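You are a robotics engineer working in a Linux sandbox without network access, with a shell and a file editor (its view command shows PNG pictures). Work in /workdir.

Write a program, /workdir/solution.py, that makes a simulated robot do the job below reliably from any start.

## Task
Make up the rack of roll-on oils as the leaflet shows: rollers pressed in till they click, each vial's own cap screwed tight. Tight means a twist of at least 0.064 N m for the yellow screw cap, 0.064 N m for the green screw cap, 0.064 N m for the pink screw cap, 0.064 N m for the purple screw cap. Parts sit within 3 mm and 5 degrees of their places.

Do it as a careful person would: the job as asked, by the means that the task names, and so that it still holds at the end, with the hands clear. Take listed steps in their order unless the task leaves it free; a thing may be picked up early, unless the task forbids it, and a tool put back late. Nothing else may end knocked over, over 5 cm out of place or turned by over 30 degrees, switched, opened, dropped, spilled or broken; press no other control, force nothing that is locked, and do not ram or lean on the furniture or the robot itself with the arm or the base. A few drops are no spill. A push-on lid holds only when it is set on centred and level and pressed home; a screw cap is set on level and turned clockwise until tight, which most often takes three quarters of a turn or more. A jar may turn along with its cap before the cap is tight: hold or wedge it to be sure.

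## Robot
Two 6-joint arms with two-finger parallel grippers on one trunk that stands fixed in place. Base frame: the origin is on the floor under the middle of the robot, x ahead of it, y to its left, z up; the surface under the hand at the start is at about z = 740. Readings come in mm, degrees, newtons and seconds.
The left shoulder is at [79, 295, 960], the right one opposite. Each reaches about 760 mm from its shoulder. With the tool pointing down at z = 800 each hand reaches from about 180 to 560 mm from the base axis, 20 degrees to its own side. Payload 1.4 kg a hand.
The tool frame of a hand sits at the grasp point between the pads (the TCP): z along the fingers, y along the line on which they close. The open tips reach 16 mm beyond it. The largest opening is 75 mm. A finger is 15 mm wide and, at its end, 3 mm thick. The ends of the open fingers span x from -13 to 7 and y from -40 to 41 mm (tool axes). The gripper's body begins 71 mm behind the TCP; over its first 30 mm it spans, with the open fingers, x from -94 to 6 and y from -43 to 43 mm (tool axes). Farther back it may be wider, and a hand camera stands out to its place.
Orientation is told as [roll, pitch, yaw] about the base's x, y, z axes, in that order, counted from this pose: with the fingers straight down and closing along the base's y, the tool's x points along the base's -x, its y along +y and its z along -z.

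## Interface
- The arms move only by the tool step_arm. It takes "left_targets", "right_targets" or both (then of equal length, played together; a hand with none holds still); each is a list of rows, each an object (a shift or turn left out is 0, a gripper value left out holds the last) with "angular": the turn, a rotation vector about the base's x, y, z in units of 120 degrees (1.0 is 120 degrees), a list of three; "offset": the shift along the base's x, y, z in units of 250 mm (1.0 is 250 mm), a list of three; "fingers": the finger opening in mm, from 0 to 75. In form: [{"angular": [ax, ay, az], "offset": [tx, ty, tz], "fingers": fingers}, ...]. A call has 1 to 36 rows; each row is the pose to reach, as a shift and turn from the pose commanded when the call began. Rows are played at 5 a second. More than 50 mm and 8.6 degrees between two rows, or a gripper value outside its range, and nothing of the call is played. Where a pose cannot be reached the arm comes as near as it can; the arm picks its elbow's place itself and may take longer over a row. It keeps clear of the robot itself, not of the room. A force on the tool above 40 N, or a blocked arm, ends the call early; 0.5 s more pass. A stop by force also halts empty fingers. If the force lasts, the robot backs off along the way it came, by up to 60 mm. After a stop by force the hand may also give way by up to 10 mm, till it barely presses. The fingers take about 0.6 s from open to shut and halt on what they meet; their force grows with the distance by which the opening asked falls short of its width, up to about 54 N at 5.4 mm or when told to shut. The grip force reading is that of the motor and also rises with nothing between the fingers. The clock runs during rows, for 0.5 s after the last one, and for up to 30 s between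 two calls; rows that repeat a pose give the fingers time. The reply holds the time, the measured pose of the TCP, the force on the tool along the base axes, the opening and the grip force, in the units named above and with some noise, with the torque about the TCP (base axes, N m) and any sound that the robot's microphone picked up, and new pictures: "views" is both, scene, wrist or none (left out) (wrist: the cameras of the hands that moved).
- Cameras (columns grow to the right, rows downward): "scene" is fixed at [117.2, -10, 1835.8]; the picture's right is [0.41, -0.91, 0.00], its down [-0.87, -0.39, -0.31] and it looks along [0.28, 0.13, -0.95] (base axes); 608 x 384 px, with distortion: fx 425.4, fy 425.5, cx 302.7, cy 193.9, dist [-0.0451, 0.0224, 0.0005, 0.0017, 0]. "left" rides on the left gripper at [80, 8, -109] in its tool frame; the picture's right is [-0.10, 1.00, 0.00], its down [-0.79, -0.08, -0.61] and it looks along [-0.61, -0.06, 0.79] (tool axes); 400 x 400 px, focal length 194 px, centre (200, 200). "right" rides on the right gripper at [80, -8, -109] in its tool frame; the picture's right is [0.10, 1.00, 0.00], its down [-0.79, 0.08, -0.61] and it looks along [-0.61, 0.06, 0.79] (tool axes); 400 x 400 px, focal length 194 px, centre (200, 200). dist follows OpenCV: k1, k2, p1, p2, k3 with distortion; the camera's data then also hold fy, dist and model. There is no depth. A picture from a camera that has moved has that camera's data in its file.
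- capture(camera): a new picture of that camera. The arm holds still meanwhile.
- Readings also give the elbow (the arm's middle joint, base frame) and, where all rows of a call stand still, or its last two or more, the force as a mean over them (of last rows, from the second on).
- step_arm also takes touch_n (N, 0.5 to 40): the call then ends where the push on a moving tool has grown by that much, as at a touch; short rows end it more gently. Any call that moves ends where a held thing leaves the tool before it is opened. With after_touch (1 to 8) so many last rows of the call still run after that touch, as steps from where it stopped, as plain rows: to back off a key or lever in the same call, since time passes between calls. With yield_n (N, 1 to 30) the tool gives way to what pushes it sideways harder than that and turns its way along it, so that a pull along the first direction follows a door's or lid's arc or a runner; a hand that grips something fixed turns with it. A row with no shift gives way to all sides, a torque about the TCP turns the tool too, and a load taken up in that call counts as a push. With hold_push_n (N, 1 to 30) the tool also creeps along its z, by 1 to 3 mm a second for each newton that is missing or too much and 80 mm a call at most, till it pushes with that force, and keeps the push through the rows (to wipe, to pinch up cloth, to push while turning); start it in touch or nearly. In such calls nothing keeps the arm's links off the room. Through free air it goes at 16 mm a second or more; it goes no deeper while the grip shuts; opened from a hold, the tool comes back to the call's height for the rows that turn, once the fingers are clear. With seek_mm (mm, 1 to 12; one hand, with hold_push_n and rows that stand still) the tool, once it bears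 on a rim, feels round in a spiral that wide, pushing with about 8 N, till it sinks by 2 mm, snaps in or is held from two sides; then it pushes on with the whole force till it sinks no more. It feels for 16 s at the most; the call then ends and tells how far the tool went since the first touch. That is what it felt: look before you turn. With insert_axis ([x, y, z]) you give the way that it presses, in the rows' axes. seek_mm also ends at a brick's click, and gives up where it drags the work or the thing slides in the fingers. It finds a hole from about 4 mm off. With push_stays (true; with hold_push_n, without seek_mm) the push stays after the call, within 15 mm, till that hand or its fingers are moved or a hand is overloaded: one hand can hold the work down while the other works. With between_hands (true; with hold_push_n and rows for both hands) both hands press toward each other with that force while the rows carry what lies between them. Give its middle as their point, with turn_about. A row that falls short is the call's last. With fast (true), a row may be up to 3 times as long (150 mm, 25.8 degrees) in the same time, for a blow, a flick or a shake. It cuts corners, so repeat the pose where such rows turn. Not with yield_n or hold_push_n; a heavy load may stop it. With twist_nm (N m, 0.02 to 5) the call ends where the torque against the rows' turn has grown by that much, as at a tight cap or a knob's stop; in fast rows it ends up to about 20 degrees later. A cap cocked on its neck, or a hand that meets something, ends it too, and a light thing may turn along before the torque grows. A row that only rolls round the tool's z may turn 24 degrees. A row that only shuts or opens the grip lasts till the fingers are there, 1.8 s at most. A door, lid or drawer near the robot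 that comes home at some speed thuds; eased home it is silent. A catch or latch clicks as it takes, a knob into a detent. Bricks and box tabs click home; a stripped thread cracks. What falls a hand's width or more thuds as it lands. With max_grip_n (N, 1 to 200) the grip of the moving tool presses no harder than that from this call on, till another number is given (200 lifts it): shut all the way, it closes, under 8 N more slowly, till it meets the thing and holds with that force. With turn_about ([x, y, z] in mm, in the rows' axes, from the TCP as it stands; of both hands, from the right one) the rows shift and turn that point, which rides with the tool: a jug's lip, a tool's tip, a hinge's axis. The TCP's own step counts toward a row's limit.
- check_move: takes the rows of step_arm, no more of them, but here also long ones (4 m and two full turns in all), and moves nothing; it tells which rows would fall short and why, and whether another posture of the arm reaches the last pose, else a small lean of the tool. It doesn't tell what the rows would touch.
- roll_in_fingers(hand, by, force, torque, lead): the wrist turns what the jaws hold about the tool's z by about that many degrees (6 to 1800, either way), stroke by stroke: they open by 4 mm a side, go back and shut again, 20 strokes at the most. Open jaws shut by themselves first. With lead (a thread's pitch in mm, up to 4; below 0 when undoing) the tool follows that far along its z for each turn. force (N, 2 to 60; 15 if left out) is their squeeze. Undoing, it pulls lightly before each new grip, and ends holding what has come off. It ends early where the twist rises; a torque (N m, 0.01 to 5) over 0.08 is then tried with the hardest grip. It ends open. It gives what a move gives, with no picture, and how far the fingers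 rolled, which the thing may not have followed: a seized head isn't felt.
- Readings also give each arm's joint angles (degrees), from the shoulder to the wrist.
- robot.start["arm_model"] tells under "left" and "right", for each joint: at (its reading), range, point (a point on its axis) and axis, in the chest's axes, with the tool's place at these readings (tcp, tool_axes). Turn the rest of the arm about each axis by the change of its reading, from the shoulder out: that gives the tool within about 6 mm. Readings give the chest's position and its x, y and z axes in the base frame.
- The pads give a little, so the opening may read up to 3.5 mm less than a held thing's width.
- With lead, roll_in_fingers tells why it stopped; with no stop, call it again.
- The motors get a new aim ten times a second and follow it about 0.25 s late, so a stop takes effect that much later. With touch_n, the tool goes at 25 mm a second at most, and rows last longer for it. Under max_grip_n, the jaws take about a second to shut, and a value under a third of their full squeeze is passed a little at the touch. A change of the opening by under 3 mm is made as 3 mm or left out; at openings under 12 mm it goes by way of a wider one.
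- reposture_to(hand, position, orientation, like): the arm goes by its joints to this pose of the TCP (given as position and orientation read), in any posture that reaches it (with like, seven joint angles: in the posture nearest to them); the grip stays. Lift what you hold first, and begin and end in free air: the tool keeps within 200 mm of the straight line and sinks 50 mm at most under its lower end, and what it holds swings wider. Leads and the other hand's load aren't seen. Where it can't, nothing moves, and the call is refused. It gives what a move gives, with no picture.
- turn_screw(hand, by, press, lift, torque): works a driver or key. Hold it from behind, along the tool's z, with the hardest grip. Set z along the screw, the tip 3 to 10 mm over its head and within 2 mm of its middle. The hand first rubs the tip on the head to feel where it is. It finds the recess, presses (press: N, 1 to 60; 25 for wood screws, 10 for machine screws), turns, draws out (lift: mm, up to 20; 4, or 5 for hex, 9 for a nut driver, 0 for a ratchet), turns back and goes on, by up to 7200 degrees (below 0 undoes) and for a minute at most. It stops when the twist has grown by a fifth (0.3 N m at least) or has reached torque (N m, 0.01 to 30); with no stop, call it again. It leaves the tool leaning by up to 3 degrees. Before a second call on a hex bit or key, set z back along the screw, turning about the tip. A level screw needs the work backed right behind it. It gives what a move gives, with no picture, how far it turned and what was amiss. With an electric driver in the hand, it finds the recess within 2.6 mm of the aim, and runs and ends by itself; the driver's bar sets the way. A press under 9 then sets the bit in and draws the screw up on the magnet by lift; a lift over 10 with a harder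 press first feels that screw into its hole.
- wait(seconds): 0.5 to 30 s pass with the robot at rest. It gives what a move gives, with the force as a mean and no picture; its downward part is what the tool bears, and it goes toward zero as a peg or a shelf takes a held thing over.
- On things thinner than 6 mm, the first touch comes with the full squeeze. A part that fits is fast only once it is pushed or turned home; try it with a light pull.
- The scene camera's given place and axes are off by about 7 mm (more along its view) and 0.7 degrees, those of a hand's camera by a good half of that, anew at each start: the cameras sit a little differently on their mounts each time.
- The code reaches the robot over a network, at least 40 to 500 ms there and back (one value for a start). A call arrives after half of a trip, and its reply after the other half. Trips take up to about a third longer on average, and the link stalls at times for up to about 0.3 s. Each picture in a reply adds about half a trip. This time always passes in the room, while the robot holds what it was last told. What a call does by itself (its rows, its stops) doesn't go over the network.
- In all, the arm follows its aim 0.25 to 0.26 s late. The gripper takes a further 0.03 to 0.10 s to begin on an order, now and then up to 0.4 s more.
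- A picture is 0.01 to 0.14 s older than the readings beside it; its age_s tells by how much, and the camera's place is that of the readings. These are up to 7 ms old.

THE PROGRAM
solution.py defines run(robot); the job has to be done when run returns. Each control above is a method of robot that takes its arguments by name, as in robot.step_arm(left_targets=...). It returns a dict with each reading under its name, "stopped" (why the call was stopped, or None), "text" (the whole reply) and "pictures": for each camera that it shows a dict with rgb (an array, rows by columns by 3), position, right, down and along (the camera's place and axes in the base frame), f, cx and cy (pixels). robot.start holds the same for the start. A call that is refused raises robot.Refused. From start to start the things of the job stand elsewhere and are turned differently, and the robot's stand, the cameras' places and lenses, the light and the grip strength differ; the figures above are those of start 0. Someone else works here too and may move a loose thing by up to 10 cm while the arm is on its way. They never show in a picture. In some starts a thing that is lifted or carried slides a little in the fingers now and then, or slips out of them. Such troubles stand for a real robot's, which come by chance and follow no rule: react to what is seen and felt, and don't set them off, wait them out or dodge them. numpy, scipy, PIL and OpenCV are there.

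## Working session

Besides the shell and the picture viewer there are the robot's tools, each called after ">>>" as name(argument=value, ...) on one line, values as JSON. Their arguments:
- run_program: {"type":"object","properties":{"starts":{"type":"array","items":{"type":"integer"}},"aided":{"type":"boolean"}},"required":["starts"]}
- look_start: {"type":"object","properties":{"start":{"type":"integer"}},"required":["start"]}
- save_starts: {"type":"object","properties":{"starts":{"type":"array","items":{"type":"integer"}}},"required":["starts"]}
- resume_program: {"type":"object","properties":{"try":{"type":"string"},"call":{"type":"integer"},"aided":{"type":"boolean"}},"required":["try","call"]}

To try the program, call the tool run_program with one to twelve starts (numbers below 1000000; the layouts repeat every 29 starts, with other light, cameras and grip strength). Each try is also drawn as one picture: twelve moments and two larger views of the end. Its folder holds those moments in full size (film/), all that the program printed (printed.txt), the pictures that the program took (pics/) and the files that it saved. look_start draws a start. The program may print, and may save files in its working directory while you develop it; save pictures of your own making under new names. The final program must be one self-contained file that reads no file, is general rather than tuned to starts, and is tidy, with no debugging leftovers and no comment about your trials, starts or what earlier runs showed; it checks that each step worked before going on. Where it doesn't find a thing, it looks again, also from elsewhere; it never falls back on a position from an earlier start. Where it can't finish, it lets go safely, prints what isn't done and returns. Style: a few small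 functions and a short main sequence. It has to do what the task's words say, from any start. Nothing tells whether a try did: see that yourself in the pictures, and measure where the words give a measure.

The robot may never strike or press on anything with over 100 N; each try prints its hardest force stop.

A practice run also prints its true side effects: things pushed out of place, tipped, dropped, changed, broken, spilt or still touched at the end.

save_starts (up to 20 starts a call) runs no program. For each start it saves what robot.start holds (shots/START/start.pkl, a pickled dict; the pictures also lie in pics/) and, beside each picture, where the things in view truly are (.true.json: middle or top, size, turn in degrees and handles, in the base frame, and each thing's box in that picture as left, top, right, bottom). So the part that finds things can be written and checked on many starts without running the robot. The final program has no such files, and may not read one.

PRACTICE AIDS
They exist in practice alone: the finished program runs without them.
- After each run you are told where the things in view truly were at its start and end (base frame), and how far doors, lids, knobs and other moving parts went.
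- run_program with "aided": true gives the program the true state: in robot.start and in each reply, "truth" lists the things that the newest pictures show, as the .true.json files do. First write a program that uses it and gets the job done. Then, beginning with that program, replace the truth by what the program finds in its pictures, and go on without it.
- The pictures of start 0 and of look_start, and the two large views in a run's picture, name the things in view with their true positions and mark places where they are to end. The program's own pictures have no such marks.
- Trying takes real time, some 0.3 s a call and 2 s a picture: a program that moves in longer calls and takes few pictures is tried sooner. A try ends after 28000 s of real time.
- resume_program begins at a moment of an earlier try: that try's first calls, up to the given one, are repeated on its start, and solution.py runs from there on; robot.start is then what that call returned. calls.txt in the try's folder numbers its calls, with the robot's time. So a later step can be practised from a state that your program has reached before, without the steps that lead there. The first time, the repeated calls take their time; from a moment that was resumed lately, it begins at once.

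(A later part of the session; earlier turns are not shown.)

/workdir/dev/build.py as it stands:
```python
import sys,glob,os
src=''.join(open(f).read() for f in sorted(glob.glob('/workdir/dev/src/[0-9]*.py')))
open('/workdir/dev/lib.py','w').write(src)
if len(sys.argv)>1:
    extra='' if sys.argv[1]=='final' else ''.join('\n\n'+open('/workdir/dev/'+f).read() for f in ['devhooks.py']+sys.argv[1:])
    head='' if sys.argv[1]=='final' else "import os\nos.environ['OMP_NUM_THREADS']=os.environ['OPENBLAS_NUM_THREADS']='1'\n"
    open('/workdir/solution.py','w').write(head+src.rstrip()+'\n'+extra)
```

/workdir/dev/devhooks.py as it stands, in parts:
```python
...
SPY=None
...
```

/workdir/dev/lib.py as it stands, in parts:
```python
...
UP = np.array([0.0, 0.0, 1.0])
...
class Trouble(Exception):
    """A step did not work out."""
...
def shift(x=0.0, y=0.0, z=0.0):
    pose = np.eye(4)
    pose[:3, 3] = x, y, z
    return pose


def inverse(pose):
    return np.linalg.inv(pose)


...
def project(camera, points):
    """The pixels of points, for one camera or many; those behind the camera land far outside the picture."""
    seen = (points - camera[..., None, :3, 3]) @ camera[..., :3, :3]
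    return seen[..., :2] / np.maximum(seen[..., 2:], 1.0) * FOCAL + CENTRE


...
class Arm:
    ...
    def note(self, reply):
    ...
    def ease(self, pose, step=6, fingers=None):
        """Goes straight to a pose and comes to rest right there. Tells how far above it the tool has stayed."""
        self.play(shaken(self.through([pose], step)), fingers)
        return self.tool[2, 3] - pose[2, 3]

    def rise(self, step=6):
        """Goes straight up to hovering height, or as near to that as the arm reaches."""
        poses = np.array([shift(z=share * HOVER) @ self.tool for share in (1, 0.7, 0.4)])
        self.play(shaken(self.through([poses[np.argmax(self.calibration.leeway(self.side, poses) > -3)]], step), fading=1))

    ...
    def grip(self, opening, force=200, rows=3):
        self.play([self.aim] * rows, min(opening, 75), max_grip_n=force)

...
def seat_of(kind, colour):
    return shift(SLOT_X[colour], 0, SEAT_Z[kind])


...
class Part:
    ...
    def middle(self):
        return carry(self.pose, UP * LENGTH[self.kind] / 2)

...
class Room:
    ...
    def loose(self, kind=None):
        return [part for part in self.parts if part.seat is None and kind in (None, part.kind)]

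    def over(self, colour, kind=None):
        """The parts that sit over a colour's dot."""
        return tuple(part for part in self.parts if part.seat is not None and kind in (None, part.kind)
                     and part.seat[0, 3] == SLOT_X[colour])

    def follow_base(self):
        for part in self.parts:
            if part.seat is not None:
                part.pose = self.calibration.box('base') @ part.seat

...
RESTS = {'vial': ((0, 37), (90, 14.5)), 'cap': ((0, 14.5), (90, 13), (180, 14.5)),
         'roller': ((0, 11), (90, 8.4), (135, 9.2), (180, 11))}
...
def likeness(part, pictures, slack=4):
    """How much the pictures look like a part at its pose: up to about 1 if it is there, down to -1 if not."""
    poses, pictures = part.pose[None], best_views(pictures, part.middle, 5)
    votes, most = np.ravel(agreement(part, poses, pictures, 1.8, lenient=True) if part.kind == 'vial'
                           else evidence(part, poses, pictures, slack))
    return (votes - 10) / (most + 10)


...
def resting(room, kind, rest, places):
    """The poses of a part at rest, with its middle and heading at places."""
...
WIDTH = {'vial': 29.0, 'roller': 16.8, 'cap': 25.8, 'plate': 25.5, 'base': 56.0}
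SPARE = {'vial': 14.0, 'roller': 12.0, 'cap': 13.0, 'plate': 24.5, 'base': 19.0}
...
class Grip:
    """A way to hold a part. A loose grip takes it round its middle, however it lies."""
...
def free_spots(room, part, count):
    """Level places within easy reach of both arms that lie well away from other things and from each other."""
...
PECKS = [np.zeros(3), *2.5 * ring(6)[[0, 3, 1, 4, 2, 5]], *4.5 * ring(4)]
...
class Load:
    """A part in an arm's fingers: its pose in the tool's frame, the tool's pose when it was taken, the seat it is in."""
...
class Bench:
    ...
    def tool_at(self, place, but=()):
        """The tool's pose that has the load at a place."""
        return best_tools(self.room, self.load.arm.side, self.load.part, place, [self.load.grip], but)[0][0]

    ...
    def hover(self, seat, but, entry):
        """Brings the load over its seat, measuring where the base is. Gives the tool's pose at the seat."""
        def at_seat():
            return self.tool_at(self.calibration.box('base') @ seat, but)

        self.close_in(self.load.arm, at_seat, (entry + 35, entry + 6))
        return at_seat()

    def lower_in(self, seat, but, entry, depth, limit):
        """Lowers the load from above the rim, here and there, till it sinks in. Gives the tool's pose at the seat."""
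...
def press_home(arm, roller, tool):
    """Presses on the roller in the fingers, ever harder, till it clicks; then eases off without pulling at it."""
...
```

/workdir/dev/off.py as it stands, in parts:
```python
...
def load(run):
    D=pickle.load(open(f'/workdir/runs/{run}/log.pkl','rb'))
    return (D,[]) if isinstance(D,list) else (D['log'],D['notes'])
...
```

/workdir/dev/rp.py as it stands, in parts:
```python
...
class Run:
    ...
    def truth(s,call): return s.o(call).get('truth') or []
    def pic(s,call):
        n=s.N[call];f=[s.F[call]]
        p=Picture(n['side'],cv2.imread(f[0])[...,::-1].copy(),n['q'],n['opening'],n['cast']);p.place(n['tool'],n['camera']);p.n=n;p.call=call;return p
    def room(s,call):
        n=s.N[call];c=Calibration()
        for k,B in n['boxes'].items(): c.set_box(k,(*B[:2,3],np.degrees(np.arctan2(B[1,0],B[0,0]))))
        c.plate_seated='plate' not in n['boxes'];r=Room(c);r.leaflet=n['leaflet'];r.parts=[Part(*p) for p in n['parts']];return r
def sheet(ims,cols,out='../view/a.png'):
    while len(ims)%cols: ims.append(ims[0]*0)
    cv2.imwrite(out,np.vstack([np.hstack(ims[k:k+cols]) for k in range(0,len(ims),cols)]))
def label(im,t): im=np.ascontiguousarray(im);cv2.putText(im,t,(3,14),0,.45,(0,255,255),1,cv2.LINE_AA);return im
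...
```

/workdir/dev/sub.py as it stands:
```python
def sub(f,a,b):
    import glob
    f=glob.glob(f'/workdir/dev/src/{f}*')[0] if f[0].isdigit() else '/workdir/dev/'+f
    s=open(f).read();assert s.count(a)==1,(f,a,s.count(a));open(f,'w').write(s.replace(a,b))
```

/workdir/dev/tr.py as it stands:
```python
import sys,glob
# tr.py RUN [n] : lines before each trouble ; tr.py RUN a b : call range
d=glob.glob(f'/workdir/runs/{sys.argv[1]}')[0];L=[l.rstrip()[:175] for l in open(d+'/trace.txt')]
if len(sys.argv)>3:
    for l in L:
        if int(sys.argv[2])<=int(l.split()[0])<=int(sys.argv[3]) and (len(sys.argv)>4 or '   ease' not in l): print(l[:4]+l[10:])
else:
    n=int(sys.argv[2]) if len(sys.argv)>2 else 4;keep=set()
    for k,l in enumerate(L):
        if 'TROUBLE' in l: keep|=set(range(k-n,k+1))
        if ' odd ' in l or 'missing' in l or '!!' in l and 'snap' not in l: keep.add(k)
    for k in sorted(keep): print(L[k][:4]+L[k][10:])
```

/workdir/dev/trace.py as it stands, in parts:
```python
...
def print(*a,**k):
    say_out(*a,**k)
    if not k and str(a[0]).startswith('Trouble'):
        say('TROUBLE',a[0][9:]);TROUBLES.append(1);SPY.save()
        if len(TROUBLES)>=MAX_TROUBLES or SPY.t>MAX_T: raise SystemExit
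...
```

```bash
cd /workdir/dev; python3 tr.py 039_start2035 236 315 x | cut -c1-140; cat > t89.py <<'EOF'
from rp import *
R=Run(sys.argv[1]);a,b=map(int,sys.argv[2:4])
for j in range(a,b):
    o=R.o(j)
    if 'left_grip_width' in o and R.log[j]['name']!='capture': print(j,o['left_grip_width'],o['right_grip_width'],o.get('heard'),end=' | ')
    for t in R.truth(j):
        if 'insert' in t['name'] and t['centre'][2]>800 and R.log[j]['name']=='capture': print(j,t['centre'],t['tilt'],end=' ')
    print()
EOF
python3 t89.py 039_start2035 248 268
```

```text
 237   locate roller [ 643. -145.  751.] T0 | true T0 err [-0.5 -0.2  0. ] q 0.50
 239   locate roller [ 643. -145.  751.] T0 | true T0 err [-0.2  0.2  0. ] q 0.55
 241     ease [ 636.3 -146.7  766.2] off [1.2 1.3 1.7] [-0.  -0.2  0. ]
 244   load 15.4 true-est in tool [-3.6  0.9 -0.8] T0/0
 244   pick opening 15.4 true-est in tool [-3.6  0.9 -0.8] T0/0
 246   load 15.4 true-est in tool [-3.4  0.4 -1.2] T0/1
 246   look base [78. 28.] err [-0.7 -0.3]
 248   load 15.4 true-est in tool [-3.9  0.2 -2.1] T1/0
 248   look base [71. 28.] err [-0.7 -0.3]
 248   AIM ERROR roller [2.5 2. ] z 3.8 target [-0.5 -0.7]
 249     ease [ 440.  -108.3  861.1] off [ 0.6 -0.4 -0.4] [-0.1  0.  -0.2]
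 250     ease [ 440.  -108.3  849.1] off [4.4 1.8 4.6] [ 0.3 -1.  -0. ]
 251     press 8 off [4.  0.6 3.4] F [ 0.  -0.1  8.8]
 252     press 15 off [2.7 0.4 1.4] F [-1.  -1.1 15.9]
 253     press 21 off [ 0.5 -0.5 -1.4] F [-0.7  0.  20.9]
 254     press 26 off [ 0.5 -0.7 -2.1] F [-0.3  0.3 22. ]
 255     press 3.5 off [5.  1.2 4.3] F [-0.5 -0.3  3.3]
 255   release roller [ 450.8 -104.   824.4]
 259   look base [69. 24.] err [-1.4  0.3]
 261   look base [66. 25.] err [-1.3  0.3]
 262     ease [ 445.1 -105.7  849.4] off [ 0.6 -0.8 -0.5] [0.  0.2 0.1]
 263     ease [ 445.1 -105.7  852.9] off [-0.2 -0.5 -0.8] [0.  0.1 0.1]
 264 TROUBLE the fingers did not close on the roller.
 301 SURVEY {'block': [559.0, -248.0, 90.0], 'board': [503.0, -20.0, -90.0], 'base': [444.0, -21.0, 270.0]}
 301   rack ['vial roller!', 'vial roller!', 'vial roller!', 'vial']
 301   look round roller T 90
 307   locate roller [599. -85. 757.] T90 | true T90 err [ 0.  -1.   0.4] q 0.50
 307 plan roller right lean -70 cost 2  -> [320.  11. 748.] T90
 309   locate roller [598. -85. 757.] T90 | true T90 err [-0.8 -1.   0.4] q 0.33
 311   locate roller [598. -82. 757.] T90 | true T90 err [-0.3  2.2  0.4] q 0.40
 313     ease [592.8 -86.  770.7] off [-0.2 -0.7  0.3] [ 0.  -0.1 -0.1]
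248 [449.0, -106.0, 856.0] 1 248 [446.0, -49.0, 832.0] 0 248 [446.0, 7.0, 832.0] 0 248 [446.0, 64.0, 832.0] 0 
249 74.8 15.4 None | 
250 74.8 15.4 None | 
251 74.8 15.4 None | 
252 74.8 15.4 None | 
253 74.8 15.4 None | 
254 74.8 15.4 None | 
255 74.8 15.4 None | 
256 74.8 27.5 None | 
257 74.8 27.5 None | 
258 74.8 27.5 None | 
259 [446.0, -49.0, 832.0] 0 259 [446.0, 7.0, 832.0] 0 259 [446.0, 64.0, 832.0] 0 
260 74.8 27.5 None | 
261 [446.0, -49.0, 832.0] 0 261 [446.0, 7.0, 832.0] 0 261 [446.0, 64.0, 832.0] 0 
262 74.8 27.5 None | 
263 74.8 27.5 None | 
264 74.8 0.0 None | 
265 74.8 0.0 None | 
266 74.8 0.0 None | 
267 74.8 0.0 None | 
```

```bash
cd /workdir/dev; cat > t90.py <<'EOF'
import glob,re,os,numpy as np,sys
rows=[]
def nums(s): return [float(x) for x in re.findall(r'-?\d+\.?\d*',s)]
for r in sys.argv[1:]:
  for d in sorted(glob.glob(f'../runs/{r}_start*')):
    L=open(d+'/trace.txt').read().splitlines()
    for k,l in enumerate(L):
        if 'AIM ERROR roller' in l:
            aim=nums(l.split('roller')[1])[:3];lean=[x for x in L[:k] if 'plan roller' in x][-1].split('lean ')[1].split()[0]
            E=[];P=[];snap=None;j=k+1
            while j<len(L) and 'release' not in L[j] and 'TROUBLE' not in L[j]:
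                if ' ease ' in L[j]: E.append(nums(L[j].split('off')[1])[2])
                if ' press ' in L[j]: P.append(nums(L[j].split('off')[1])[2]-1)
                if 'snap' in L[j]: snap=len(P)
                if 'pop' in L[j]: snap='pop'
                j+=1
            m=j
            while m<len(L) and 'STEP' not in L[m] and 'TROUBLE' not in L[m]: m+=1
            rows.append((os.path.basename(d),l.split()[0],lean,aim,E[1::2],P[-1:] ,snap,L[m][11:60] if m<len(L) and 'TROUBLE' in L[m] else ''))
print(len(rows),'first peck',sum(len(r[4])==1 for r in rows),'clicked at once',sum(isinstance(r[6],int) for r in rows))
ok=[r for r in rows if isinstance(r[6],int)]
print('in: last ease',np.percentile([r[4][-1] for r in ok],[0,5,50,95,100]),' + z err',np.percentile([r[4][-1]+r[3][2] for r in ok],[0,5,50,95,100]))
print('rim',np.percentile([e for r in rows for e in r[4][:-1]],[0,5,50,95,100]),np.percentile([e+r[3][2] for r in rows for e in r[4][:-1]],[0,5,50,95,100]))
print('zerr',np.percentile([r[3][2] for r in rows],[0,5,50,95,100]),'xy',np.percentile([np.hypot(*r[3][:2]) for r in rows],[50,75,90,95,100]))
for r in rows:
    if not isinstance(r[6],int) or len(r[4])>3: print(*r)
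EOF
python3 t90.py 033 034 037 039
```

```text
194 first peck 153 clicked at once 177
in: last ease [-0.3  0.5  1.4  2.3  5.8]  + z err [-0.1   1.    1.6   2.62  6.6 ]
rim [6.3 6.8 7.5 8.4 8.6] [7.2   7.4   7.9   8.645 8.9  ]
zerr [-1.2  -0.5   0.4   2.07  5.4 ] xy [1.4177403  1.99248588 2.5        2.68304795 3.98246155]
033_start104 290 30 [-0.6, -2.0, 2.3] [0.2] [-2.1] None 
033_start94 272 25 [-0.4, -1.4, 3.9] [0.2] [-1.5] None 
033_start94 526 20 [1.6, -1.2, -0.2] [7.7, 7.6, 7.7, 1.7] [-0.7] 1 
034_start118 332 10 [1.1, -0.7, 0.6] [7.1, 7.2, 7.0, 0.9] [-0.9] 2 
034_start121 233 25 [1.3, -1.1, 3.1] [4.6] [3.5999999999999996] None TROUBLE the fingers did not close on the roller.
034_start125 300 30 [-0.7, 1.3, 0.9] [1.0] [0.10000000000000009] None 
034_start129 211 25 [2.0, -1.7, 5.4] [0.3] [-1.7] None 
034_start129 247 25 [0.6, -0.1, 4.9] [-0.6] [-2.5] None 
037_start130 181 25 [1.4, 0.4, 0.6] [6.8, 6.7, 6.8, 7.3, 1.0] [-1.2] 2 TROUBLE the right arm was stopped: out of reach.
037_start132 145 30 [1.5, 1.5, 1.1] [1.3] [-0.5] None 
037_start132 209 30 [-0.6, -3.3, 2.4] [1.7] [0.19999999999999996] None 
037_start134 272 30 [0.7, -0.3, 1.0] [2.0] [1.0] None 
037_start135 276 30 [1.3, -0.0, 1.6] [6.3, 6.5, 3.0] [-0.7] None 
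037_start137 252 20 [1.3, 2.3, 1.0] [7.2, 7.1, 6.8, 7.0, 0.6] [-1.2] 2 
037_start137 322 30 [0.8, -0.4, 1.1] [1.1] [-0.4] None 
037_start138 299 25 [1.3, 1.2, 2.0] [1.1] [-1.6] None 
037_start147 144 30 [0.1, 0.1, 1.6] [0.7] [-0.6] None 
039_start2027 410 30 [-0.6, -1.0, 0.9] [1.8] [0.7] None 
039_start2029 145 20 [1.8, -0.5, 0.9] [2.1] [0.7] None 
039_start2035 248 30 [2.5, 2.0, 3.8] [4.6] [3.3] None TROUBLE the fingers did not close on the roller.
039_start2035 354 15 [1.8, 2.9, 0.5] [7.4, 7.3, 7.3, 7.5, 0.9] [-0.7] 1 
039_start2038 206 30 [0.2, 1.4, 0.3] [8.4, 8.3, 8.1, 8.4, 2.8] [0.8999999999999999] None 
```

```bash
cd /workdir/dev; cat > t91.py <<'EOF'
import glob,re,os,numpy as np,sys
np.set_printoptions(precision=1,suppress=True)
def nums(s): return [float(x) for x in re.findall(r'-?\d+\.?\d*',s)]
for kind in ('cap','vial'):
  rows=[]
  for r in sys.argv[1:]:
   for d in sorted(glob.glob(f'../runs/{r}_start*')):
    L=open(d+'/trace.txt').read().splitlines()
    for k,l in enumerate(L):
        if 'AIM ERROR '+kind in l:
            aim=nums(l.split(kind)[1])[:3];E=[];j=k+1
            while j<len(L) and 'release' not in L[j] and 'TROUBLE' not in L[j]:
                if ' ease ' in L[j]: E.append(nums(L[j].split('off')[1])[2])
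                j+=1
            rows.append((os.path.basename(d),l.split()[0],aim,E[1::2],E[-1]))
  pc=lambda v:np.percentile(v,[0,5,50,95,99,100]) if len(v) else None
  print(kind,len(rows),'first peck',sum(len(r[3])==1 for r in rows))
  print('in: last ease',pc([r[3][-1] for r in rows]),' + z err',pc([r[3][-1]+r[2][2] for r in rows]),'final',pc([r[4] for r in rows]))
  print('rim',pc([e for r in rows for e in r[3][:-1]]),pc([e+r[2][2] for r in rows for e in r[3][:-1]]))
  print('zerr',pc([r[2][2] for r in rows]),'xy',pc([np.hypot(*r[2][:2]) for r in rows]))
  for r in rows:
    if len(r[3])>2 or r[3][-1]>3.5 or abs(r[2][2])>3: print(*r)
EOF
python3 t91.py 033 034 037 039; python3 tr.py 034_start125 236 252 x | cut -c1-130;  python3 tr.py 033_start56 3 | cut -c1-130; python3 tr.py 033_start94 3 | cut -c1-130
```

```text
cap 192 first peck 177
in: last ease [-1.   0.7  1.5  2.4  3.5  4.3]  + z err [-1.5  0.6  1.6  2.6  4.4  7. ] final [-1.   0.7  1.5  2.4  3.5  4.3]
rim [ 4.9  5.4  6.9 17.9 18.1 18.1] [ 4.2  5.2  6.9 17.7 18.2 18.3]
zerr [-1.9 -0.9  0.   1.   1.9  4.8] xy [0.1 0.5 1.4 2.6 2.9 3.1]
033_start110 308 [2.6, -1.2, 4.8] [2.2] 2.2
033_start114 639 [2.0, -0.7, -0.5] [6.7, 18.0, 1.5] 1.5
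033_start115 326 [1.8, 0.5, 0.2] [6.9, 7.6, 2.7] 2.7
033_start56 552 [2.2, 0.2, -1.6] [7.5, 11.3, 2.7] 2.7
033_start56 641 [2.1, -0.9, -0.8] [6.9, 15.9, 1.6] 1.6
033_start57 283 [1.6, 2.1, 0.2] [17.2, 18.1, 1.6] 1.6
033_start93 498 [1.7, -0.4, 0.3] [4.1] 4.1
033_start94 773 [1.4, 0.6, 0.1] [5.4, 6.5, 0.2] 0.2
034_start125 494 [1.7, 0.2, 0.5] [6.2, 6.4, 1.3] 1.3
034_start129 499 [2.4, 0.3, 0.6] [6.0, 4.3] 4.3
034_start143 570 [1.0, -0.9, -0.5] [5.6, 17.6, 1.6] 1.6
037_start137 459 [1.0, 1.2, 0.7] [6.0, 17.1, 1.3] 1.3
037_start141 435 [1.9, -0.7, 0.5] [5.4, 16.7, 0.9] 0.9
039_start2028 429 [0.9, -0.4, -0.7] [4.9, 12.1, 1.7] 1.7
039_start2032 533 [-0.1, -0.1, 0.9] [5.5, 6.0, 1.0] 1.0
039_start2037 554 [1.4, 0.4, 0.5] [6.1, 14.8, 0.8] 0.8
vial 192 first peck 186
in: last ease [-5.3 -3.6 -1.6 -0.3  0.   0.3]  + z err [-5.6 -4.  -1.6  0.1  0.5  1.2] final [-0.7  0.   0.9  1.6  2.2  3.2]
rim [ 9.6  9.7 10.3 10.8 10.9 10.9] [10.4 10.4 10.8 11.4 11.6 11.6]
zerr [-1.7 -0.8  0.1  1.   1.5  1.6] xy [0.1 0.2 0.9 1.6 2.1 2.2]
033_start57 87 [-1.1, 0.8, -0.2] [10.9, 10.6, -2.4] 0.6
 236     ease [443.6  57.3 860.4] off [-0.7  0.  -0.4] [ 0.1  0.2 -0.2]
 237     ease [443.6  57.3 848.4] off [-0.6  0.3  1.2] [ 0.  -0.  -0.3]
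 238     press 8 off [-1.   0.1  0.8] F [ 1.1 -0.3  8.7]
 239    !! snap None
 239     press 15 off [-0.9  1.  -0.6] F [ 1.9 -1.2 14.5]
 240     press 21 off [-2.   0.5 -1.8] F [ 1.1 -0.7 21.3]
 241     press 3.5 off [-1.  -0.1  0.6] F [-0.3 -0.3  3.7]
 241   release roller [445.9  55.5 820.6]
 243 STEP fit_roller purple
 243 plan roller left lean 30 cost 0  -> goal
 245   locate roller [632. 180. 760.] T0 | true T0 err [-7.1  0.9  9. ] q 0.57
 247   locate roller [631. 180. 760.] T0 | true T0 err [-7.7  0.8  9. ] q 0.33
 249     ease [624.1 181.4 775.2] off [-0.8 -0.1  0.3] [0.1 0.1 0. ]
 250   pick opening 0.0
 250 TROUBLE the fingers did not close on the roller.
  37   odd roller [ 424. -123.  751.] T0 | true T90 err [-1.1 -2.1  3. ]
 145   locate roller [ 424. -122.  748.] T90 | true T90 err [-1.1 -1.4  0.4] q 0.37
 147     ease [ 420.1 -118.8  760.9] off [0.7 1.  1.2] [ 0.1 -0.2  0. ]
 148   pick opening 0.0
 148 TROUBLE the fingers did not close on the roller.
 185   odd roller [423. -60. 751.] T0 | true T90 err [-1.5 -0.9  3. ]
 343   locate roller [656.  50. 760.] T0 | true T0 err [-1.2  1.6  0. ] q 0.44
 345     ease [648.9  56.8 772.9] off [ 0.9 -0.5  3.9] [-0.  -0.3  0.1]
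 345   pick opening 28.8
 345 TROUBLE the fingers met something on their way to the roller.
  37   odd roller [698. 130. 749.] T135 | true T90 err [2.9 3.  1.2]
 134   load 28.0 true-est in tool [-1.6  1.8  0.2] T0/0
 134   pick opening 28.0 true-est in tool [-1.6  1.8  0.2] T0/0
 136   load 28.0 true-est in tool [4.7 2.2 9.9] T2/0
 136 TROUBLE the purple vial has slid in the fingers.
 175   odd roller [695. 127. 749.] T135 | true T90 err [-0.1  0.   1.2]
 202     ease [296.7 137.6 793.3] off [0.3 0.5 0.6] [ 0.  -0.  -0.1]
 205   load 25.5 true-est in tool [ 5.7  0.6 20.7] T1/0
 205   pick opening 25.5 true-est in tool [ 5.7  0.6 20.7] T1/0
 205 TROUBLE the purple vial has slid in the fingers.
 239   odd roller [695. 125. 749.] T135 | true T90 err [ 0.1 -2.2  1.2]
 428   locate roller [322.  -0. 748.] T90 | true T90 err [-1.6 -1.   0.4] q 0.16
 430     ease [330.3   7.4 759.5] off [13.  -7.8 13.5] [-2.  -3.4  0.1]
 430   pick opening 28.7
 430 TROUBLE the fingers met something on their way to the roller.
 466   odd roller [322.  -2. 751.] T0 | true T90 err [-2.5 -2.1  3. ]
```

```bash
cd /workdir/dev; cat > t92.py <<'EOF'
import glob,re,os,numpy as np,sys
def nums(s): return [float(x) for x in re.findall(r'-?\d+\.?\d*',s)]
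out=[]
for r in sys.argv[1:]:
  for d in sorted(glob.glob(f'../runs/{r}_start*')):
    L=open(d+'/trace.txt').read().splitlines()
    A=[nums(l.split('plate')[1])[:3] for l in L if 'AIM ERROR plate' in l];Z=[nums(l.split('plate')[1])[2] for l in L if 'release plate' in l]
    n=len([l for l in L if 'plan plate' in l])
    if Z: out.append((round(Z[-1]-771,1),A[-1][2] if A else None,len(A),os.path.basename(d)))
out.sort();print([o[0] for o in out]);print(out[-6:]);print([o for o in out if o[2]>1])
EOF
python3 t92.py 027 031 033 034 037 039
```

```text
[-1.6, -1.5, -1.4, -1.4, -1.4, -1.3, -1.3, -1.2, -1.2, -1.2, -1.1, -1.1, -1.1, -1.1, -1.1, -1.0, -1.0, -1.0, -1.0, -1.0, -1.0, -0.9, -0.9, -0.9, -0.9, -0.9, -0.9, -0.9, -0.9, -0.8, -0.8, -0.8, -0.8, -0.8, -0.8, -0.8, -0.8, -0.7, -0.7, -0.7, -0.7, -0.7, -0.6, -0.6, -0.6, -0.6, -0.6, -0.6, -0.6, -0.6, -0.6, -0.5, -0.5, -0.5, -0.5, -0.5, -0.5, -0.4, -0.4, -0.4, -0.4, -0.3, -0.3, -0.3, -0.2, -0.2, -0.2, -0.1, -0.1, 0.3, 1.3, 1.4]
[(-0.2, 0.7, 1, '031_start35'), (-0.1, -0.1, 1, '027_start40'), (-0.1, 0.1, 1, '027_start39'), (0.3, -0.8, 1, '031_start23'), (1.3, -1.2, 1, '033_start107'), (1.4, -2.6, 2, '027_start46')]
[(-1.0, 0.3, 5, '037_start138'), (-0.3, 0.9, 5, '039_start2027'), (1.4, -2.6, 2, '027_start46')]
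```

```bash
cd /workdir/dev; cat > ed5.py <<'EOF'
from sub import sub
sub('70_', '''        """Lowers the load from above the rim, here and there, till it sinks in. Gives the tool's pose at the seat."""
        arm, tool = self.load.arm, self.hover(seat, but, entry)
        for peck in PECKS:
            arm.ease(shift(*peck + UP * entry) @ tool, 4)
            if arm.ease(shift(*peck + UP * depth) @ tool, 2) < limit:
                self.load.seat = seat
                return shift(*peck) @ tool
''', '''        """Lowers the load from above the rim, here and there, till it sinks in. Yields the tool's pose at the seat.

        Asked for another, it goes on to where the load sinks deeper."""
        arm, tool = self.load.arm, self.hover(seat, but, entry)
        for peck in PECKS:
            arm.ease(shift(*peck + UP * entry) @ tool, 4)
            high = arm.ease(shift(*peck + UP * depth) @ tool, 2)
            if high < limit:
                self.load.seat = seat
                yield shift(*peck) @ tool
                self.load.seat, limit = None, high - 2.5
''')
sub('80_', "if arm.ease(shift(z=-1) @ bench.lower_in(seat, ('base',), 35, 18, 6), 3) > 6:", "if arm.ease(shift(z=-1) @ next(bench.lower_in(seat, ('base',), 35, 18, 6)), 3) > 6:")
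sub('80_', "        bench.lower_in(seat, below, 25, -1.5, 4.7)\n", "        next(bench.lower_in(seat, below, 25, -1.5, 4.7))\n")
sub('80_', """        tool = bench.lower_in(seat, vial, 12, 0, 6.3)
        roller.pose = tool @ bench.load.hold
        press_home(arm, roller, tool)
        if not roller.clicked and arm.tool[2, 3] - tool[2, 3] > 5:
            bench.load.seat = None
            raise Trouble(f'the roller does not go into the {colour} vial')
""", """        for tool in bench.lower_in(seat, vial, 12, 0, 6.3):
            roller.pose = tool @ bench.load.hold
            press_home(arm, roller, tool)
            if roller.clicked or arm.tool[2, 3] - tool[2, 3] < 2.4:
                break
""")
sub('80_', "if arm.tool[2, 3] - tool[2, 3] < 2.5:", "if arm.tool[2, 3] - tool[2, 3] < 1.7:")
EOF
python3 ed5.py; python3 build.py trace.py; cp -r src src_040; ls ../runs/039_start2035/cp_*; cat exp13.py
```

```text
../runs/039_start2035/cp_112_rack_vialpurple.pkl
../runs/039_start2035/cp_172_fit_rolleryellow.pkl
../runs/039_start2035/cp_193_fit_rollergreen.pkl
../runs/039_start2035/cp_214_fit_rollerpink.pkl
../runs/039_start2035/cp_235_fit_rollerpurple.pkl
../runs/039_start2035/cp_2_steady_base.pkl
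../runs/039_start2035/cp_374_screw_capyellow.pkl
../runs/039_start2035/cp_37_seat_plate.pkl
../runs/039_start2035/cp_434_screw_capgreen.pkl
../runs/039_start2035/cp_494_screw_cappink.pkl
../runs/039_start2035/cp_54_rack_vialyellow.pkl
../runs/039_start2035/cp_553_screw_cappurple.pkl
../runs/039_start2035/cp_74_rack_vialgreen.pkl
../runs/039_start2035/cp_93_rack_vialpink.pkl
RESUME='/workdir/runs/034_start130/cp_265_screw_capyellow.pkl';MAX_TROUBLES=1
```

```bash
cd /workdir/dev; echo "RESUME='/workdir/runs/039_start2035/cp_235_fit_rollerpurple.pkl';MAX_TROUBLES=1;STOP_AFTER=10" > exp13.py; python3 build.py trace.py exp13.py
```

```text
(no output)
```

>>> resume_program(try="039_start2035", call=235, aided=true)

```text
start 2035: the program ran to its end; ended at 587 s after 37 calls; force stops 0; side effects: none; picture: runs/040_start2035/film.png
truly, at the start (base frame, mm): bamboo base middle [445.0, -20.0, 763.0], turned -90.0 degrees; hole plate middle [545.0, -10.0, 756.0], turned -90.0 degrees; yellow oil vial middle [479.0, 193.0, 786.0], turned -89.0 degrees; green oil vial middle [400.0, 194.0, 786.0], turned -77.0 degrees; pink oil vial middle [554.0, 255.0, 786.0], turned 4.0 degrees; purple oil vial middle [340.0, -32.0, 754.0], turned -90.0 degrees; roller insert middle [644.0, -145.0, 751.0], turned 65.0 degrees; yellow screw cap middle [465.0, -288.0, 763.0], turned 43.0 degrees; roller insert middle [610.0, -114.0, 760.0], turned 89.0 degrees; green screw cap middle [386.0, -196.0, 763.0], turned 113.0 degrees; roller insert middle [591.0, -313.0, 760.0], turned 56.0 degrees; pink screw cap middle [442.0, -195.0, 763.0], turned 38.0 degrees; roller insert middle [516.0, -199.0, 760.0], turned 78.0 degrees; purple screw cap middle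 [444.0, -342.0, 763.0], turned 60.0 degrees; oil board middle [505.0, -20.0, 744.0], turned -90.0 degrees; roller block middle [560.0, -248.0, 755.0], turned -90.0 degrees
truly, at the end (base frame, mm): bamboo base middle [446.0, -21.0, 763.0], turned -90.0 degrees; hole plate middle [447.0, -21.0, 778.0], turned -90.0 degrees; yellow oil vial middle [446.0, 64.0, 792.0], turned -104.0 degrees; green oil vial middle [446.0, 7.0, 792.0], turned -103.0 degrees; pink oil vial middle [447.0, -49.0, 792.0], turned -33.0 degrees; purple oil vial middle [448.0, -105.0, 792.0], turned -67.0 degrees; roller insert middle [445.0, -106.0, 836.0], turned 92.0 degrees; yellow screw cap middle [465.0, -288.0, 763.0], turned 43.0 degrees; green screw cap middle [386.0, -196.0, 763.0], turned 113.0 degrees; roller insert middle [446.0, 7.0, 832.0], turned 94.0 degrees; pink screw cap middle [442.0, -195.0, 763.0], turned 38.0 degrees; roller insert middle [446.0, 64.0, 832.0], turned 108.0 degrees; purple screw cap middle [444.0, -342.0, 763.0], turned 60.0 degrees; oil board middle [505.0, -20.0, 744.0], turned -90.0 degrees; roller block middle [560.0, -248.0, 755.0], turned -90.0 degrees; oil leaflet middle [788.0, 52.0, 873.0], turned -93.0 degrees
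Trouble: the roller does not click into the purple vial.
calls 272 t 587 cpu 3 MB 196
```

```bash
cd /workdir/dev; python3 tr.py 040_start2035 230 300 x | cut -c1-130
```

```text
 235 STEP fit_roller purple
 235 plan roller right lean 30 cost 0  -> goal
 237   locate roller [ 643. -145.  751.] T0 | true T0 err [-0.4 -0.4  0. ] q 0.38
 239   locate roller [ 643. -145.  751.] T0 | true T0 err [-0.2  0.3  0. ] q 0.45
 241     ease [ 636.3 -146.6  766.2] off [1.4 0.6 2. ] [ 0.2 -0.2 -0.1]
 242     ease [ 636.3 -146.6  764.2] off [ 1.3 -0.4  1.9] [ 0.2 -0.   0. ]
 245   load 15.6 true-est in tool [-3.   0.2 -1.4] T0/0
 245   pick opening 15.6 true-est in tool [-3.   0.2 -1.4] T0/0
 247   load 15.6 true-est in tool [-3.7  0.2 -1.4] T1/1
 247   look base [78. 28.] err [-0.7 -0.2]
 249   load 15.6 true-est in tool [-2.9  0.1 -1.5] T0/0
 249   look base [74. 28.] err [-0.7 -0.2]
 249   AIM ERROR roller [2.  1.7] z 2.7 target [-0.5 -0.8]
 250     ease [ 439.6 -108.5  857.1] off [ 0.5 -0.9 -0.6] [ 0.   0.2 -0.2]
 251     ease [ 439.6 -108.5  845.1] off [4.8 2.1 4.9] [ 0.7 -0.9 -0. ]
 252     press 8 off [2.6 1.2 3.9] F [ 1.3 -0.2  9.3]
 253     press 15 off [2.  0.3 1.7] F [-0.6 -0.1 16.3]
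 254     press 21 off [-1.4 -1.1 -2. ] F [ 0.3 -0.7 20.2]
 255     press 26 off [-3.4 -1.3 -4.5] F [ 0.9  1.  21.4]
 256     press 3.5 off [2.2 0.4 1.8] F [-0.6 -0.8  3.9]
 256   release roller [ 447.5 -104.8  821.9]
 260   look base [68. 27.] err [-1.   0.5]
 262   look base [68. 25.] err [-1.2  0.4]
 263     ease [ 445.2 -105.6  849.4] off [ 0.3 -1.3 -0.3] [ 0.  -0.2 -0.1]
 264     ease [ 445.2 -105.6  852.9] off [-0.4 -1.  -0.7] [-0.1  0.1  0. ]
 266     press 8 off [-0.7 -0.6  3. ] F [-0.4 -0.2  9.1]
 267     press 15 off [-2.2 -0.7  1.5] F [-0.1 -0.2 16.6]
 268     press 21 off [-2.5 -0.6 -0. ] F [-1.9 -1.2 19.2]
 269     press 26 off [-4.1 -2.3 -2.7] F [ 0.4  1.2 25.9]
 270     press 3.5 off [-0.9 -2.4  3. ] F [-2.1  0.2  6. ]
 272 TROUBLE the roller does not click into the purple vial.
```

```bash
cd /workdir/dev; cat > t89.py <<'EOF'
from rp import *
R=Run(sys.argv[1]);a,b=map(int,sys.argv[2:4])
for j in range(a,b):
    o=R.o(j)
    if 'left_grip_width' in o and R.log[j-R.first]['name']!='capture': print(j,o['left_grip_width'],o['right_grip_width'],o.get('heard'),end=' | ')
    for t in R.truth(j):
        if ('insert' in t['name'] or 'purple oil' in t['name']) and t['centre'][2]>780 and t['centre'][1]<-80: print(j,t['name'][:6],t['centre'],t['tilt'],end=' ')
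    print()
EOF
python3 t89.py 040_start2035 248 273; python3 rp.py - 040_start2035 239 245 247 249 260 262
```

```text
248 74.8 15.6 None | 248 purple [445.0, -106.0, 792.0] 0 248 roller [448.0, -107.0, 857.0] 0 
249 purple [445.0, -106.0, 792.0] 0 249 roller [448.0, -107.0, 857.0] 0 
250 74.8 15.6 None | 250 purple [445.0, -106.0, 792.0] 0 250 roller [447.0, -104.0, 846.0] 0 
251 74.8 15.6 None | 251 purple [447.0, -105.0, 792.0] 2 251 roller [452.0, -102.0, 840.0] 1 
252 74.8 15.6 None | 252 purple [446.0, -106.0, 792.0] 1 252 roller [451.0, -102.0, 840.0] 1 
253 74.8 15.6 None | 253 purple [447.0, -105.0, 792.0] 2 253 roller [452.0, -102.0, 840.0] 2 
254 74.8 15.6 None | 254 purple [447.0, -106.0, 792.0] 1 254 roller [451.0, -102.0, 840.0] 2 
255 74.8 15.6 None | 255 purple [447.0, -106.0, 792.0] 1 255 roller [450.0, -103.0, 839.0] 8 
256 74.8 15.6 None | 256 purple [447.0, -105.0, 792.0] 0 256 roller [450.0, -103.0, 840.0] 8 
257 74.8 27.7 None | 257 purple [447.0, -105.0, 792.0] 0 257 roller [444.0, -107.0, 836.0] 59 
258 74.8 27.7 None | 258 purple [447.0, -105.0, 792.0] 0 258 roller [444.0, -107.0, 836.0] 59 
259 74.8 27.7 None | 259 purple [447.0, -105.0, 792.0] 0 259 roller [444.0, -107.0, 836.0] 59 
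260 purple [447.0, -105.0, 792.0] 0 260 roller [444.0, -107.0, 836.0] 59 
261 74.8 27.7 None | 261 purple [447.0, -105.0, 792.0] 0 261 roller [444.0, -107.0, 836.0] 59 
262 purple [447.0, -105.0, 792.0] 0 262 roller [444.0, -107.0, 836.0] 59 
263 74.8 27.7 None | 263 purple [447.0, -105.0, 792.0] 0 263 roller [444.0, -107.0, 836.0] 59 
264 74.8 27.7 None | 264 purple [447.0, -105.0, 792.0] 0 264 roller [444.0, -107.0, 836.0] 58 
265 74.8 16.1 None | 265 purple [448.0, -105.0, 792.0] 2 265 roller [447.0, -106.0, 837.0] 43 
266 74.8 16.1 None | 266 purple [448.0, -105.0, 792.0] 1 266 roller [447.0, -106.0, 837.0] 43 
267 74.8 16.1 None | 267 purple [448.0, -105.0, 792.0] 1 267 roller [446.0, -106.0, 836.0] 43 
268 74.8 16.1 None | 268 purple [448.0, -105.0, 792.0] 1 268 roller [446.0, -106.0, 836.0] 44 
269 74.8 16.1 None | 269 purple [448.0, -105.0, 791.0] 1 269 roller [446.0, -107.0, 836.0] 44 
270 74.8 16.1 None | 270 purple [448.0, -105.0, 792.0] 0 270 roller [446.0, -107.0, 836.0] 44 
271 74.8 29.0 None | 271 purple [448.0, -105.0, 792.0] 0 271 roller [445.0, -106.0, 836.0] 45 
272 74.8 29.0 None | 272 purple [448.0, -105.0, 792.0] 0 272 roller [445.0, -106.0, 836.0] 49 
```

```bash
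cd /workdir/dev; cat > ed6.py <<'EOF'
from sub import sub
sub('80_', "bench.lower_in(seat, vial, 12, 0, 6.3)", "bench.lower_in(seat, vial, 12, 0, 3.6)")
sub('80_', """        press_home(arm, roller, shift(z=1) @ sweep[0])
        arm.grip(WIDTH['roller'] + SPARE['roller'])
        arm.rise()
    if not roller.clicked:
        raise Trouble(f'the roller does not click into the {colour} vial')
""", """        press_home(arm, roller, shift(z=1) @ sweep[0])
        if not roller.clicked:
            bench.take_back(arm, roller)
            raise Trouble(f'the roller does not click into the {colour} vial')
        arm.grip(WIDTH['roller'] + SPARE['roller'])
        arm.rise()
""")
sub('70_', '''    def let_go(self):
''', '''    def take_back(self, arm, part):
        """Makes a part in the rack, which the fingers hold, a load that is to be set down on a free spot."""
        hold, part.seat = inverse(arm.tool) @ part.pose, None
        self.load = Load(arm, part, Grip(hold, arm.opening + SPARE[part.kind], 0, 0), hold, arm.tool)
        self.load.origin = self.tool_at(resting(self.room, part.kind, RESTS[part.kind][0], free_spots(self.room, part, 1))[0])

    def let_go(self):
''')
EOF
python3 ed6.py; cat > exp13.py <<'EOF'
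RESUME='/workdir/runs/039_start2035/cp_235_fit_rollerpurple.pkl';MAX_TROUBLES=3;STOP_AFTER=10
_restore=restore
def restore(p):
    b=_restore(p);SPY.first=272
    r,=b.room.loose('roller');r.seat=seat_of('roller','purple');b.room.follow_base();b.unsure=True
    for a in b.arms.values(): a.note(SPY.start);a.aim=a.q
    return b
EOF
python3 build.py trace.py exp13.py; tail -3 ../runs/040_start2035/calls.txt
```

```text
270 581.7 s step_arm
271 583.7 s step_arm
272 586.9 s step_arm
```

>>> resume_program(try="040_start2035", call=272, aided=true)

```text
start 2035: the program ran to its end; ended at 1048 s after 226 calls; force stops 0; side effects: none; picture: runs/041_start2035/film.png
truly, at the start (base frame, mm): bamboo base middle [445.0, -20.0, 763.0], turned -90.0 degrees; hole plate middle [545.0, -10.0, 756.0], turned -90.0 degrees; yellow oil vial middle [479.0, 193.0, 786.0], turned -89.0 degrees; green oil vial middle [400.0, 194.0, 786.0], turned -77.0 degrees; pink oil vial middle [554.0, 255.0, 786.0], turned 4.0 degrees; purple oil vial middle [340.0, -32.0, 754.0], turned -90.0 degrees; roller insert middle [644.0, -145.0, 751.0], turned 65.0 degrees; yellow screw cap middle [465.0, -288.0, 763.0], turned 43.0 degrees; roller insert middle [610.0, -114.0, 760.0], turned 89.0 degrees; green screw cap middle [386.0, -196.0, 763.0], turned 113.0 degrees; roller insert middle [591.0, -313.0, 760.0], turned 56.0 degrees; pink screw cap middle [442.0, -195.0, 763.0], turned 38.0 degrees; roller insert middle [516.0, -199.0, 760.0], turned 78.0 degrees; purple screw cap middle [444.0, -342.0, 763.0], turned 60.0 degrees; oil board middle [505.0, -20.0, 744.0], turned -90.0 degrees; roller block middle [560.0, -248.0, 755.0], turned -90.0 degrees
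truly, at the end (base frame, mm): bamboo base middle [446.0, -21.0, 763.0], turned -90.0 degrees; hole plate middle [446.0, -21.0, 778.0], turned -90.0 degrees; yellow oil vial middle [446.0, 64.0, 792.0], turned -104.0 degrees; green oil vial middle [446.0, 7.0, 792.0], turned -103.0 degrees; pink oil vial middle [447.0, -49.0, 792.0], turned -33.0 degrees; purple oil vial middle [329.0, 6.0, 777.0], turned -136.0 degrees; roller insert middle [329.0, 6.0, 817.0], turned 31.0 degrees; yellow screw cap middle [465.0, -288.0, 763.0], turned 43.0 degrees; roller insert middle [447.0, -49.0, 832.0], turned 96.0 degrees; green screw cap middle [386.0, -196.0, 763.0], turned 113.0 degrees; roller insert middle [446.0, 7.0, 832.0], turned 94.0 degrees; pink screw cap middle [442.0, -195.0, 763.0], turned 38.0 degrees; roller insert middle [446.0, 64.0, 832.0], turned 108.0 degrees; purple screw cap middle [444.0, -342.0, 763.0], turned 60.0 degrees; roller block middle [560.0, -248.0, 755.0], turned -90.0 degrees; oil board middle [505.0, -20.0, 744.0], turned -90.0 degrees
Trouble: the roller does not click into the purple vial.
Trouble: no roller for the purple place is in sight.
Trouble: no roller for the purple place is in sight.
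calls 498 t 1047 cpu 43 MB 477
```

```bash
cd /workdir/dev; python3 tr.py 041_start2035 230 500 x | cut -c1-130
```

```text
 272 STEP fit_roller purple
 309 SURVEY {'base': [444.0, -21.0, 271.0], 'block': [560.0, -248.0, 90.0], 'board': [504.0, -20.0, -90.0]}
 309   rack ['vial roller!', 'vial roller!', 'vial roller!', 'vial roller']
 311   look base [73. 24.] err [-1.2  0.9]
 313   look base [68. 26.] err [-1.   1.1]
 314     ease [ 445.5 -104.9  849.4] off [ 0.1 -0.2  0.1] [-0.  -0.1 -0.1]
 315     ease [ 445.5 -104.9  852.9] off [ 0.1 -0.5 -0.7] [-0.1 -0.  -0.1]
 317     press 8 off [-1.  -0.   2.6] F [-1.9 -0.5  7.6]
 318     press 15 off [-2.1  1.   0.6] F [ 0.2  1.1 16.7]
 319     press 21 off [-2.1  0.2 -0.1] F [ 0.7  0.1 20.3]
 320     press 26 off [-3.4 -0.6 -2.4] F [-1.  -0.5 24.5]
 321     press 3.5 off [-0.8 -0.8  2.9] F [-0.1 -0.2  4.7]
 321 TROUBLE the roller does not click into the purple vial.
 329     ease [318.4  -0.3 770.3] off [ 9.5  7.4 63.8] [ 2.4 -3.1  0.2]
 329   release roller [331.2   8.7 803. ]
 405 SURVEY {'base': [445.0, -21.0, 271.0], 'block': [560.0, -248.0, 90.0], 'board': [503.0, -20.0, -90.0]}
 405   rack ['vial roller!', 'vial roller!', 'vial roller!', 'vial']
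 405   missing roller
 405   !! review roller q -0.43
 405   look round roller T 0
 411   !! reviewed roller q -0.61 False
 411 TROUBLE no roller for the purple place is in sight.
 492 SURVEY {'base': [444.0, -20.0, 271.0], 'block': [559.0, -247.0, 90.0], 'board': [503.0, -19.0, -90.0]}
 492   rack ['vial roller!', 'vial roller!', 'vial roller!', 'vial']
 492   missing roller
 492   !! review roller q -0.38
 492   look round roller T 0
 498   !! reviewed roller q -0.61 False
 498 TROUBLE no roller for the purple place is in sight.
```

```bash
cd /workdir/dev; cat > t89.py <<'EOF'
from rp import *
R=Run(sys.argv[1]);a,b=map(int,sys.argv[2:4]);last=None
for j in range(a,b):
    o=R.o(j)
    S=[(t['name'][:6],t['centre'],t['tilt']) for t in R.truth(j) if ('insert' in t['name'] or 'purple oil' in t['name']) and (t['centre'][1]<-80 or t['centre'][0]<420)]
    if S and S!=last or o.get('heard'): print(j,o.get('right_grip_width'),o.get('heard'),S);last=S or last
EOF
python3 t89.py 041_start2035 272 334
```

```text
272 28.4 None [('purple', [446.0, -106.0, 792.0], 0), ('roller', [446.0, -106.0, 832.0], 0)]
297 None None [('roller', [446.0, -106.0, 832.0], 0)]
299 None None [('purple', [446.0, -106.0, 792.0], 0), ('roller', [446.0, -106.0, 832.0], 0)]
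316 15.4 None [('purple', [446.0, -106.0, 792.0], 1), ('roller', [447.0, -105.0, 833.0], 2)]
317 15.4 None [('purple', [446.0, -106.0, 792.0], 1), ('roller', [446.0, -105.0, 832.0], 1)]
318 15.4 None [('purple', [446.0, -106.0, 792.0], 0), ('roller', [446.0, -106.0, 832.0], 0)]
320 15.4 None [('purple', [446.0, -106.0, 792.0], 0), ('roller', [447.0, -106.0, 832.0], 0)]
321 15.4 None [('purple', [446.0, -106.0, 792.0], 0), ('roller', [447.0, -106.0, 832.0], 1)]
322 15.4 None [('purple', [446.0, -106.0, 792.0], 0), ('roller', [447.0, -106.0, 832.0], 0)]
326 15.4 None [('purple', [444.0, -107.0, 831.0], 1), ('roller', [445.0, -107.0, 871.0], 1)]
328 15.4 None [('purple', [330.0, 4.0, 777.0], 3), ('roller', [328.0, 3.0, 818.0], 3)]
329 15.4 None [('purple', [331.0, 6.0, 777.0], 0), ('roller', [331.0, 6.0, 817.0], 1)]
330 28.6 None [('purple', [331.0, 5.0, 777.0], 0), ('roller', [331.0, 5.0, 817.0], 0)]
331 28.4 None [('purple', [329.0, 6.0, 819.0], 0), ('roller', [328.0, 6.0, 859.0], 0)]
332 74.8 None [('purple', [329.0, 6.0, 777.0], 0), ('roller', [329.0, 6.0, 817.0], 0)]
```

```bash
cd /workdir/dev; python3 build.py; cat > t93.py <<'EOF'
from rp import *
ims=[]
for r in sys.argv[1:]:
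  for d in sorted(glob.glob(f'../runs/{r}_start*')):
    L=open(d+'/trace.txt').read().splitlines();R=None
    for k,l in enumerate(L):
        if 'release roller' in l and k+2<len(L) and 'look base' in L[k+1] and 'look base' in L[k+2]:
            R=R or Run(os.path.basename(d));C=[int(L[k+j].split()[0]) for j in (1,2)]
            col=[x for x in L[:k] if 'STEP' in x][-1].split()[-1];out=[]
            for c in C:
                room=R.room(c);roller,=room.over(col,'roller');p=R.pic(c);out.append([round(likeness(roller,[p],s),2) for s in (2,4)])
            T=[t for t in R.truth(c) if 'insert' in t['name'] and np.linalg.norm(np.array(t['centre'])-roller.middle)<20]
            print(os.path.basename(d),C,out,[(t['centre'][2],t['tilt']) for t in T])
            u,v=project(p.camera,roller.middle[None])[0].astype(int);im=cv2.resize(np.pad(p.rgb,((40,40),(40,40),(0,0)))[v:v+80,u:u+80,::-1],None,fx=2.5,fy=2.5,interpolation=cv2.INTER_CUBIC);ims.append(label(im,str(out[1])))
sheet(ims,6)
EOF
python3 t93.py 033 034 037 039 040
```

```text
033_start104 [302, 304] [[np.float64(0.55), np.float64(0.55)], [np.float64(0.49), np.float64(0.5)]] [(834.0, 0)]
033_start94 [283, 285] [[np.float64(0.47), np.float64(0.47)], [np.float64(0.29), np.float64(0.29)]] [(834.0, 0)]
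034_start121 [244, 246] [[np.float64(-0.41), np.float64(-0.32)], [np.float64(-0.23), np.float64(-0.18)]] []
034_start125 [312, 314] [[np.float64(0.39), np.float64(0.39)], [np.float64(0.27), np.float64(0.27)]] [(834.0, 0)]
034_start129 [222, 224] [[np.float64(0.46), np.float64(0.46)], [np.float64(0.38), np.float64(0.38)]] [(834.0, 0)]
034_start129 [259, 261] [[np.float64(0.51), np.float64(0.51)], [np.float64(0.41), np.float64(0.41)]] [(834.0, 0)]
037_start132 [157, 159] [[np.float64(0.4), np.float64(0.4)], [np.float64(0.46), np.float64(0.46)]] [(834.0, 0)]
037_start132 [221, 223] [[np.float64(0.46), np.float64(0.46)], [np.float64(0.48), np.float64(0.48)]] [(834.0, 0)]
037_start134 [284, 286] [[np.float64(0.37), np.float64(0.37)], [np.float64(0.39), np.float64(0.39)]] [(834.0, 0)]
037_start135 [294, 296] [[np.float64(0.41), np.float64(0.41)], [np.float64(0.38), np.float64(0.38)]] [(834.0, 0)]
037_start137 [333, 335] [[np.float64(0.42), np.float64(0.42)], [np.float64(0.21), np.float64(0.21)]] [(834.0, 0)]
037_start138 [310, 312] [[np.float64(0.44), np.float64(0.44)], [np.float64(0.48), np.float64(0.48)]] [(834.0, 0)]
037_start147 [155, 157] [[np.float64(0.51), np.float64(0.51)], [np.float64(0.45), np.float64(0.45)]] [(834.0, 0)]
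039_start2027 [422, 424] [[np.float64(0.5), np.float64(0.52)], [np.float64(0.45), np.float64(0.45)]] [(834.0, 0)]
039_start2029 [156, 158] [[np.float64(0.39), np.float64(0.39)], [np.float64(0.42), np.float64(0.42)]] [(834.0, 0)]
039_start2035 [259, 261] [[np.float64(-0.39), np.float64(-0.31)], [np.float64(-0.44), np.float64(-0.3)]] []
039_start2038 [230, 232] [[np.float64(0.62), np.float64(0.62)], [np.float64(0.47), np.float64(0.47)]] [(834.0, 0)]
040_start2035 [260, 262] [[np.float64(-0.14), np.float64(-0.08)], [np.float64(-0.1), np.float64(-0.09)]] [(836.0, 59)]
```

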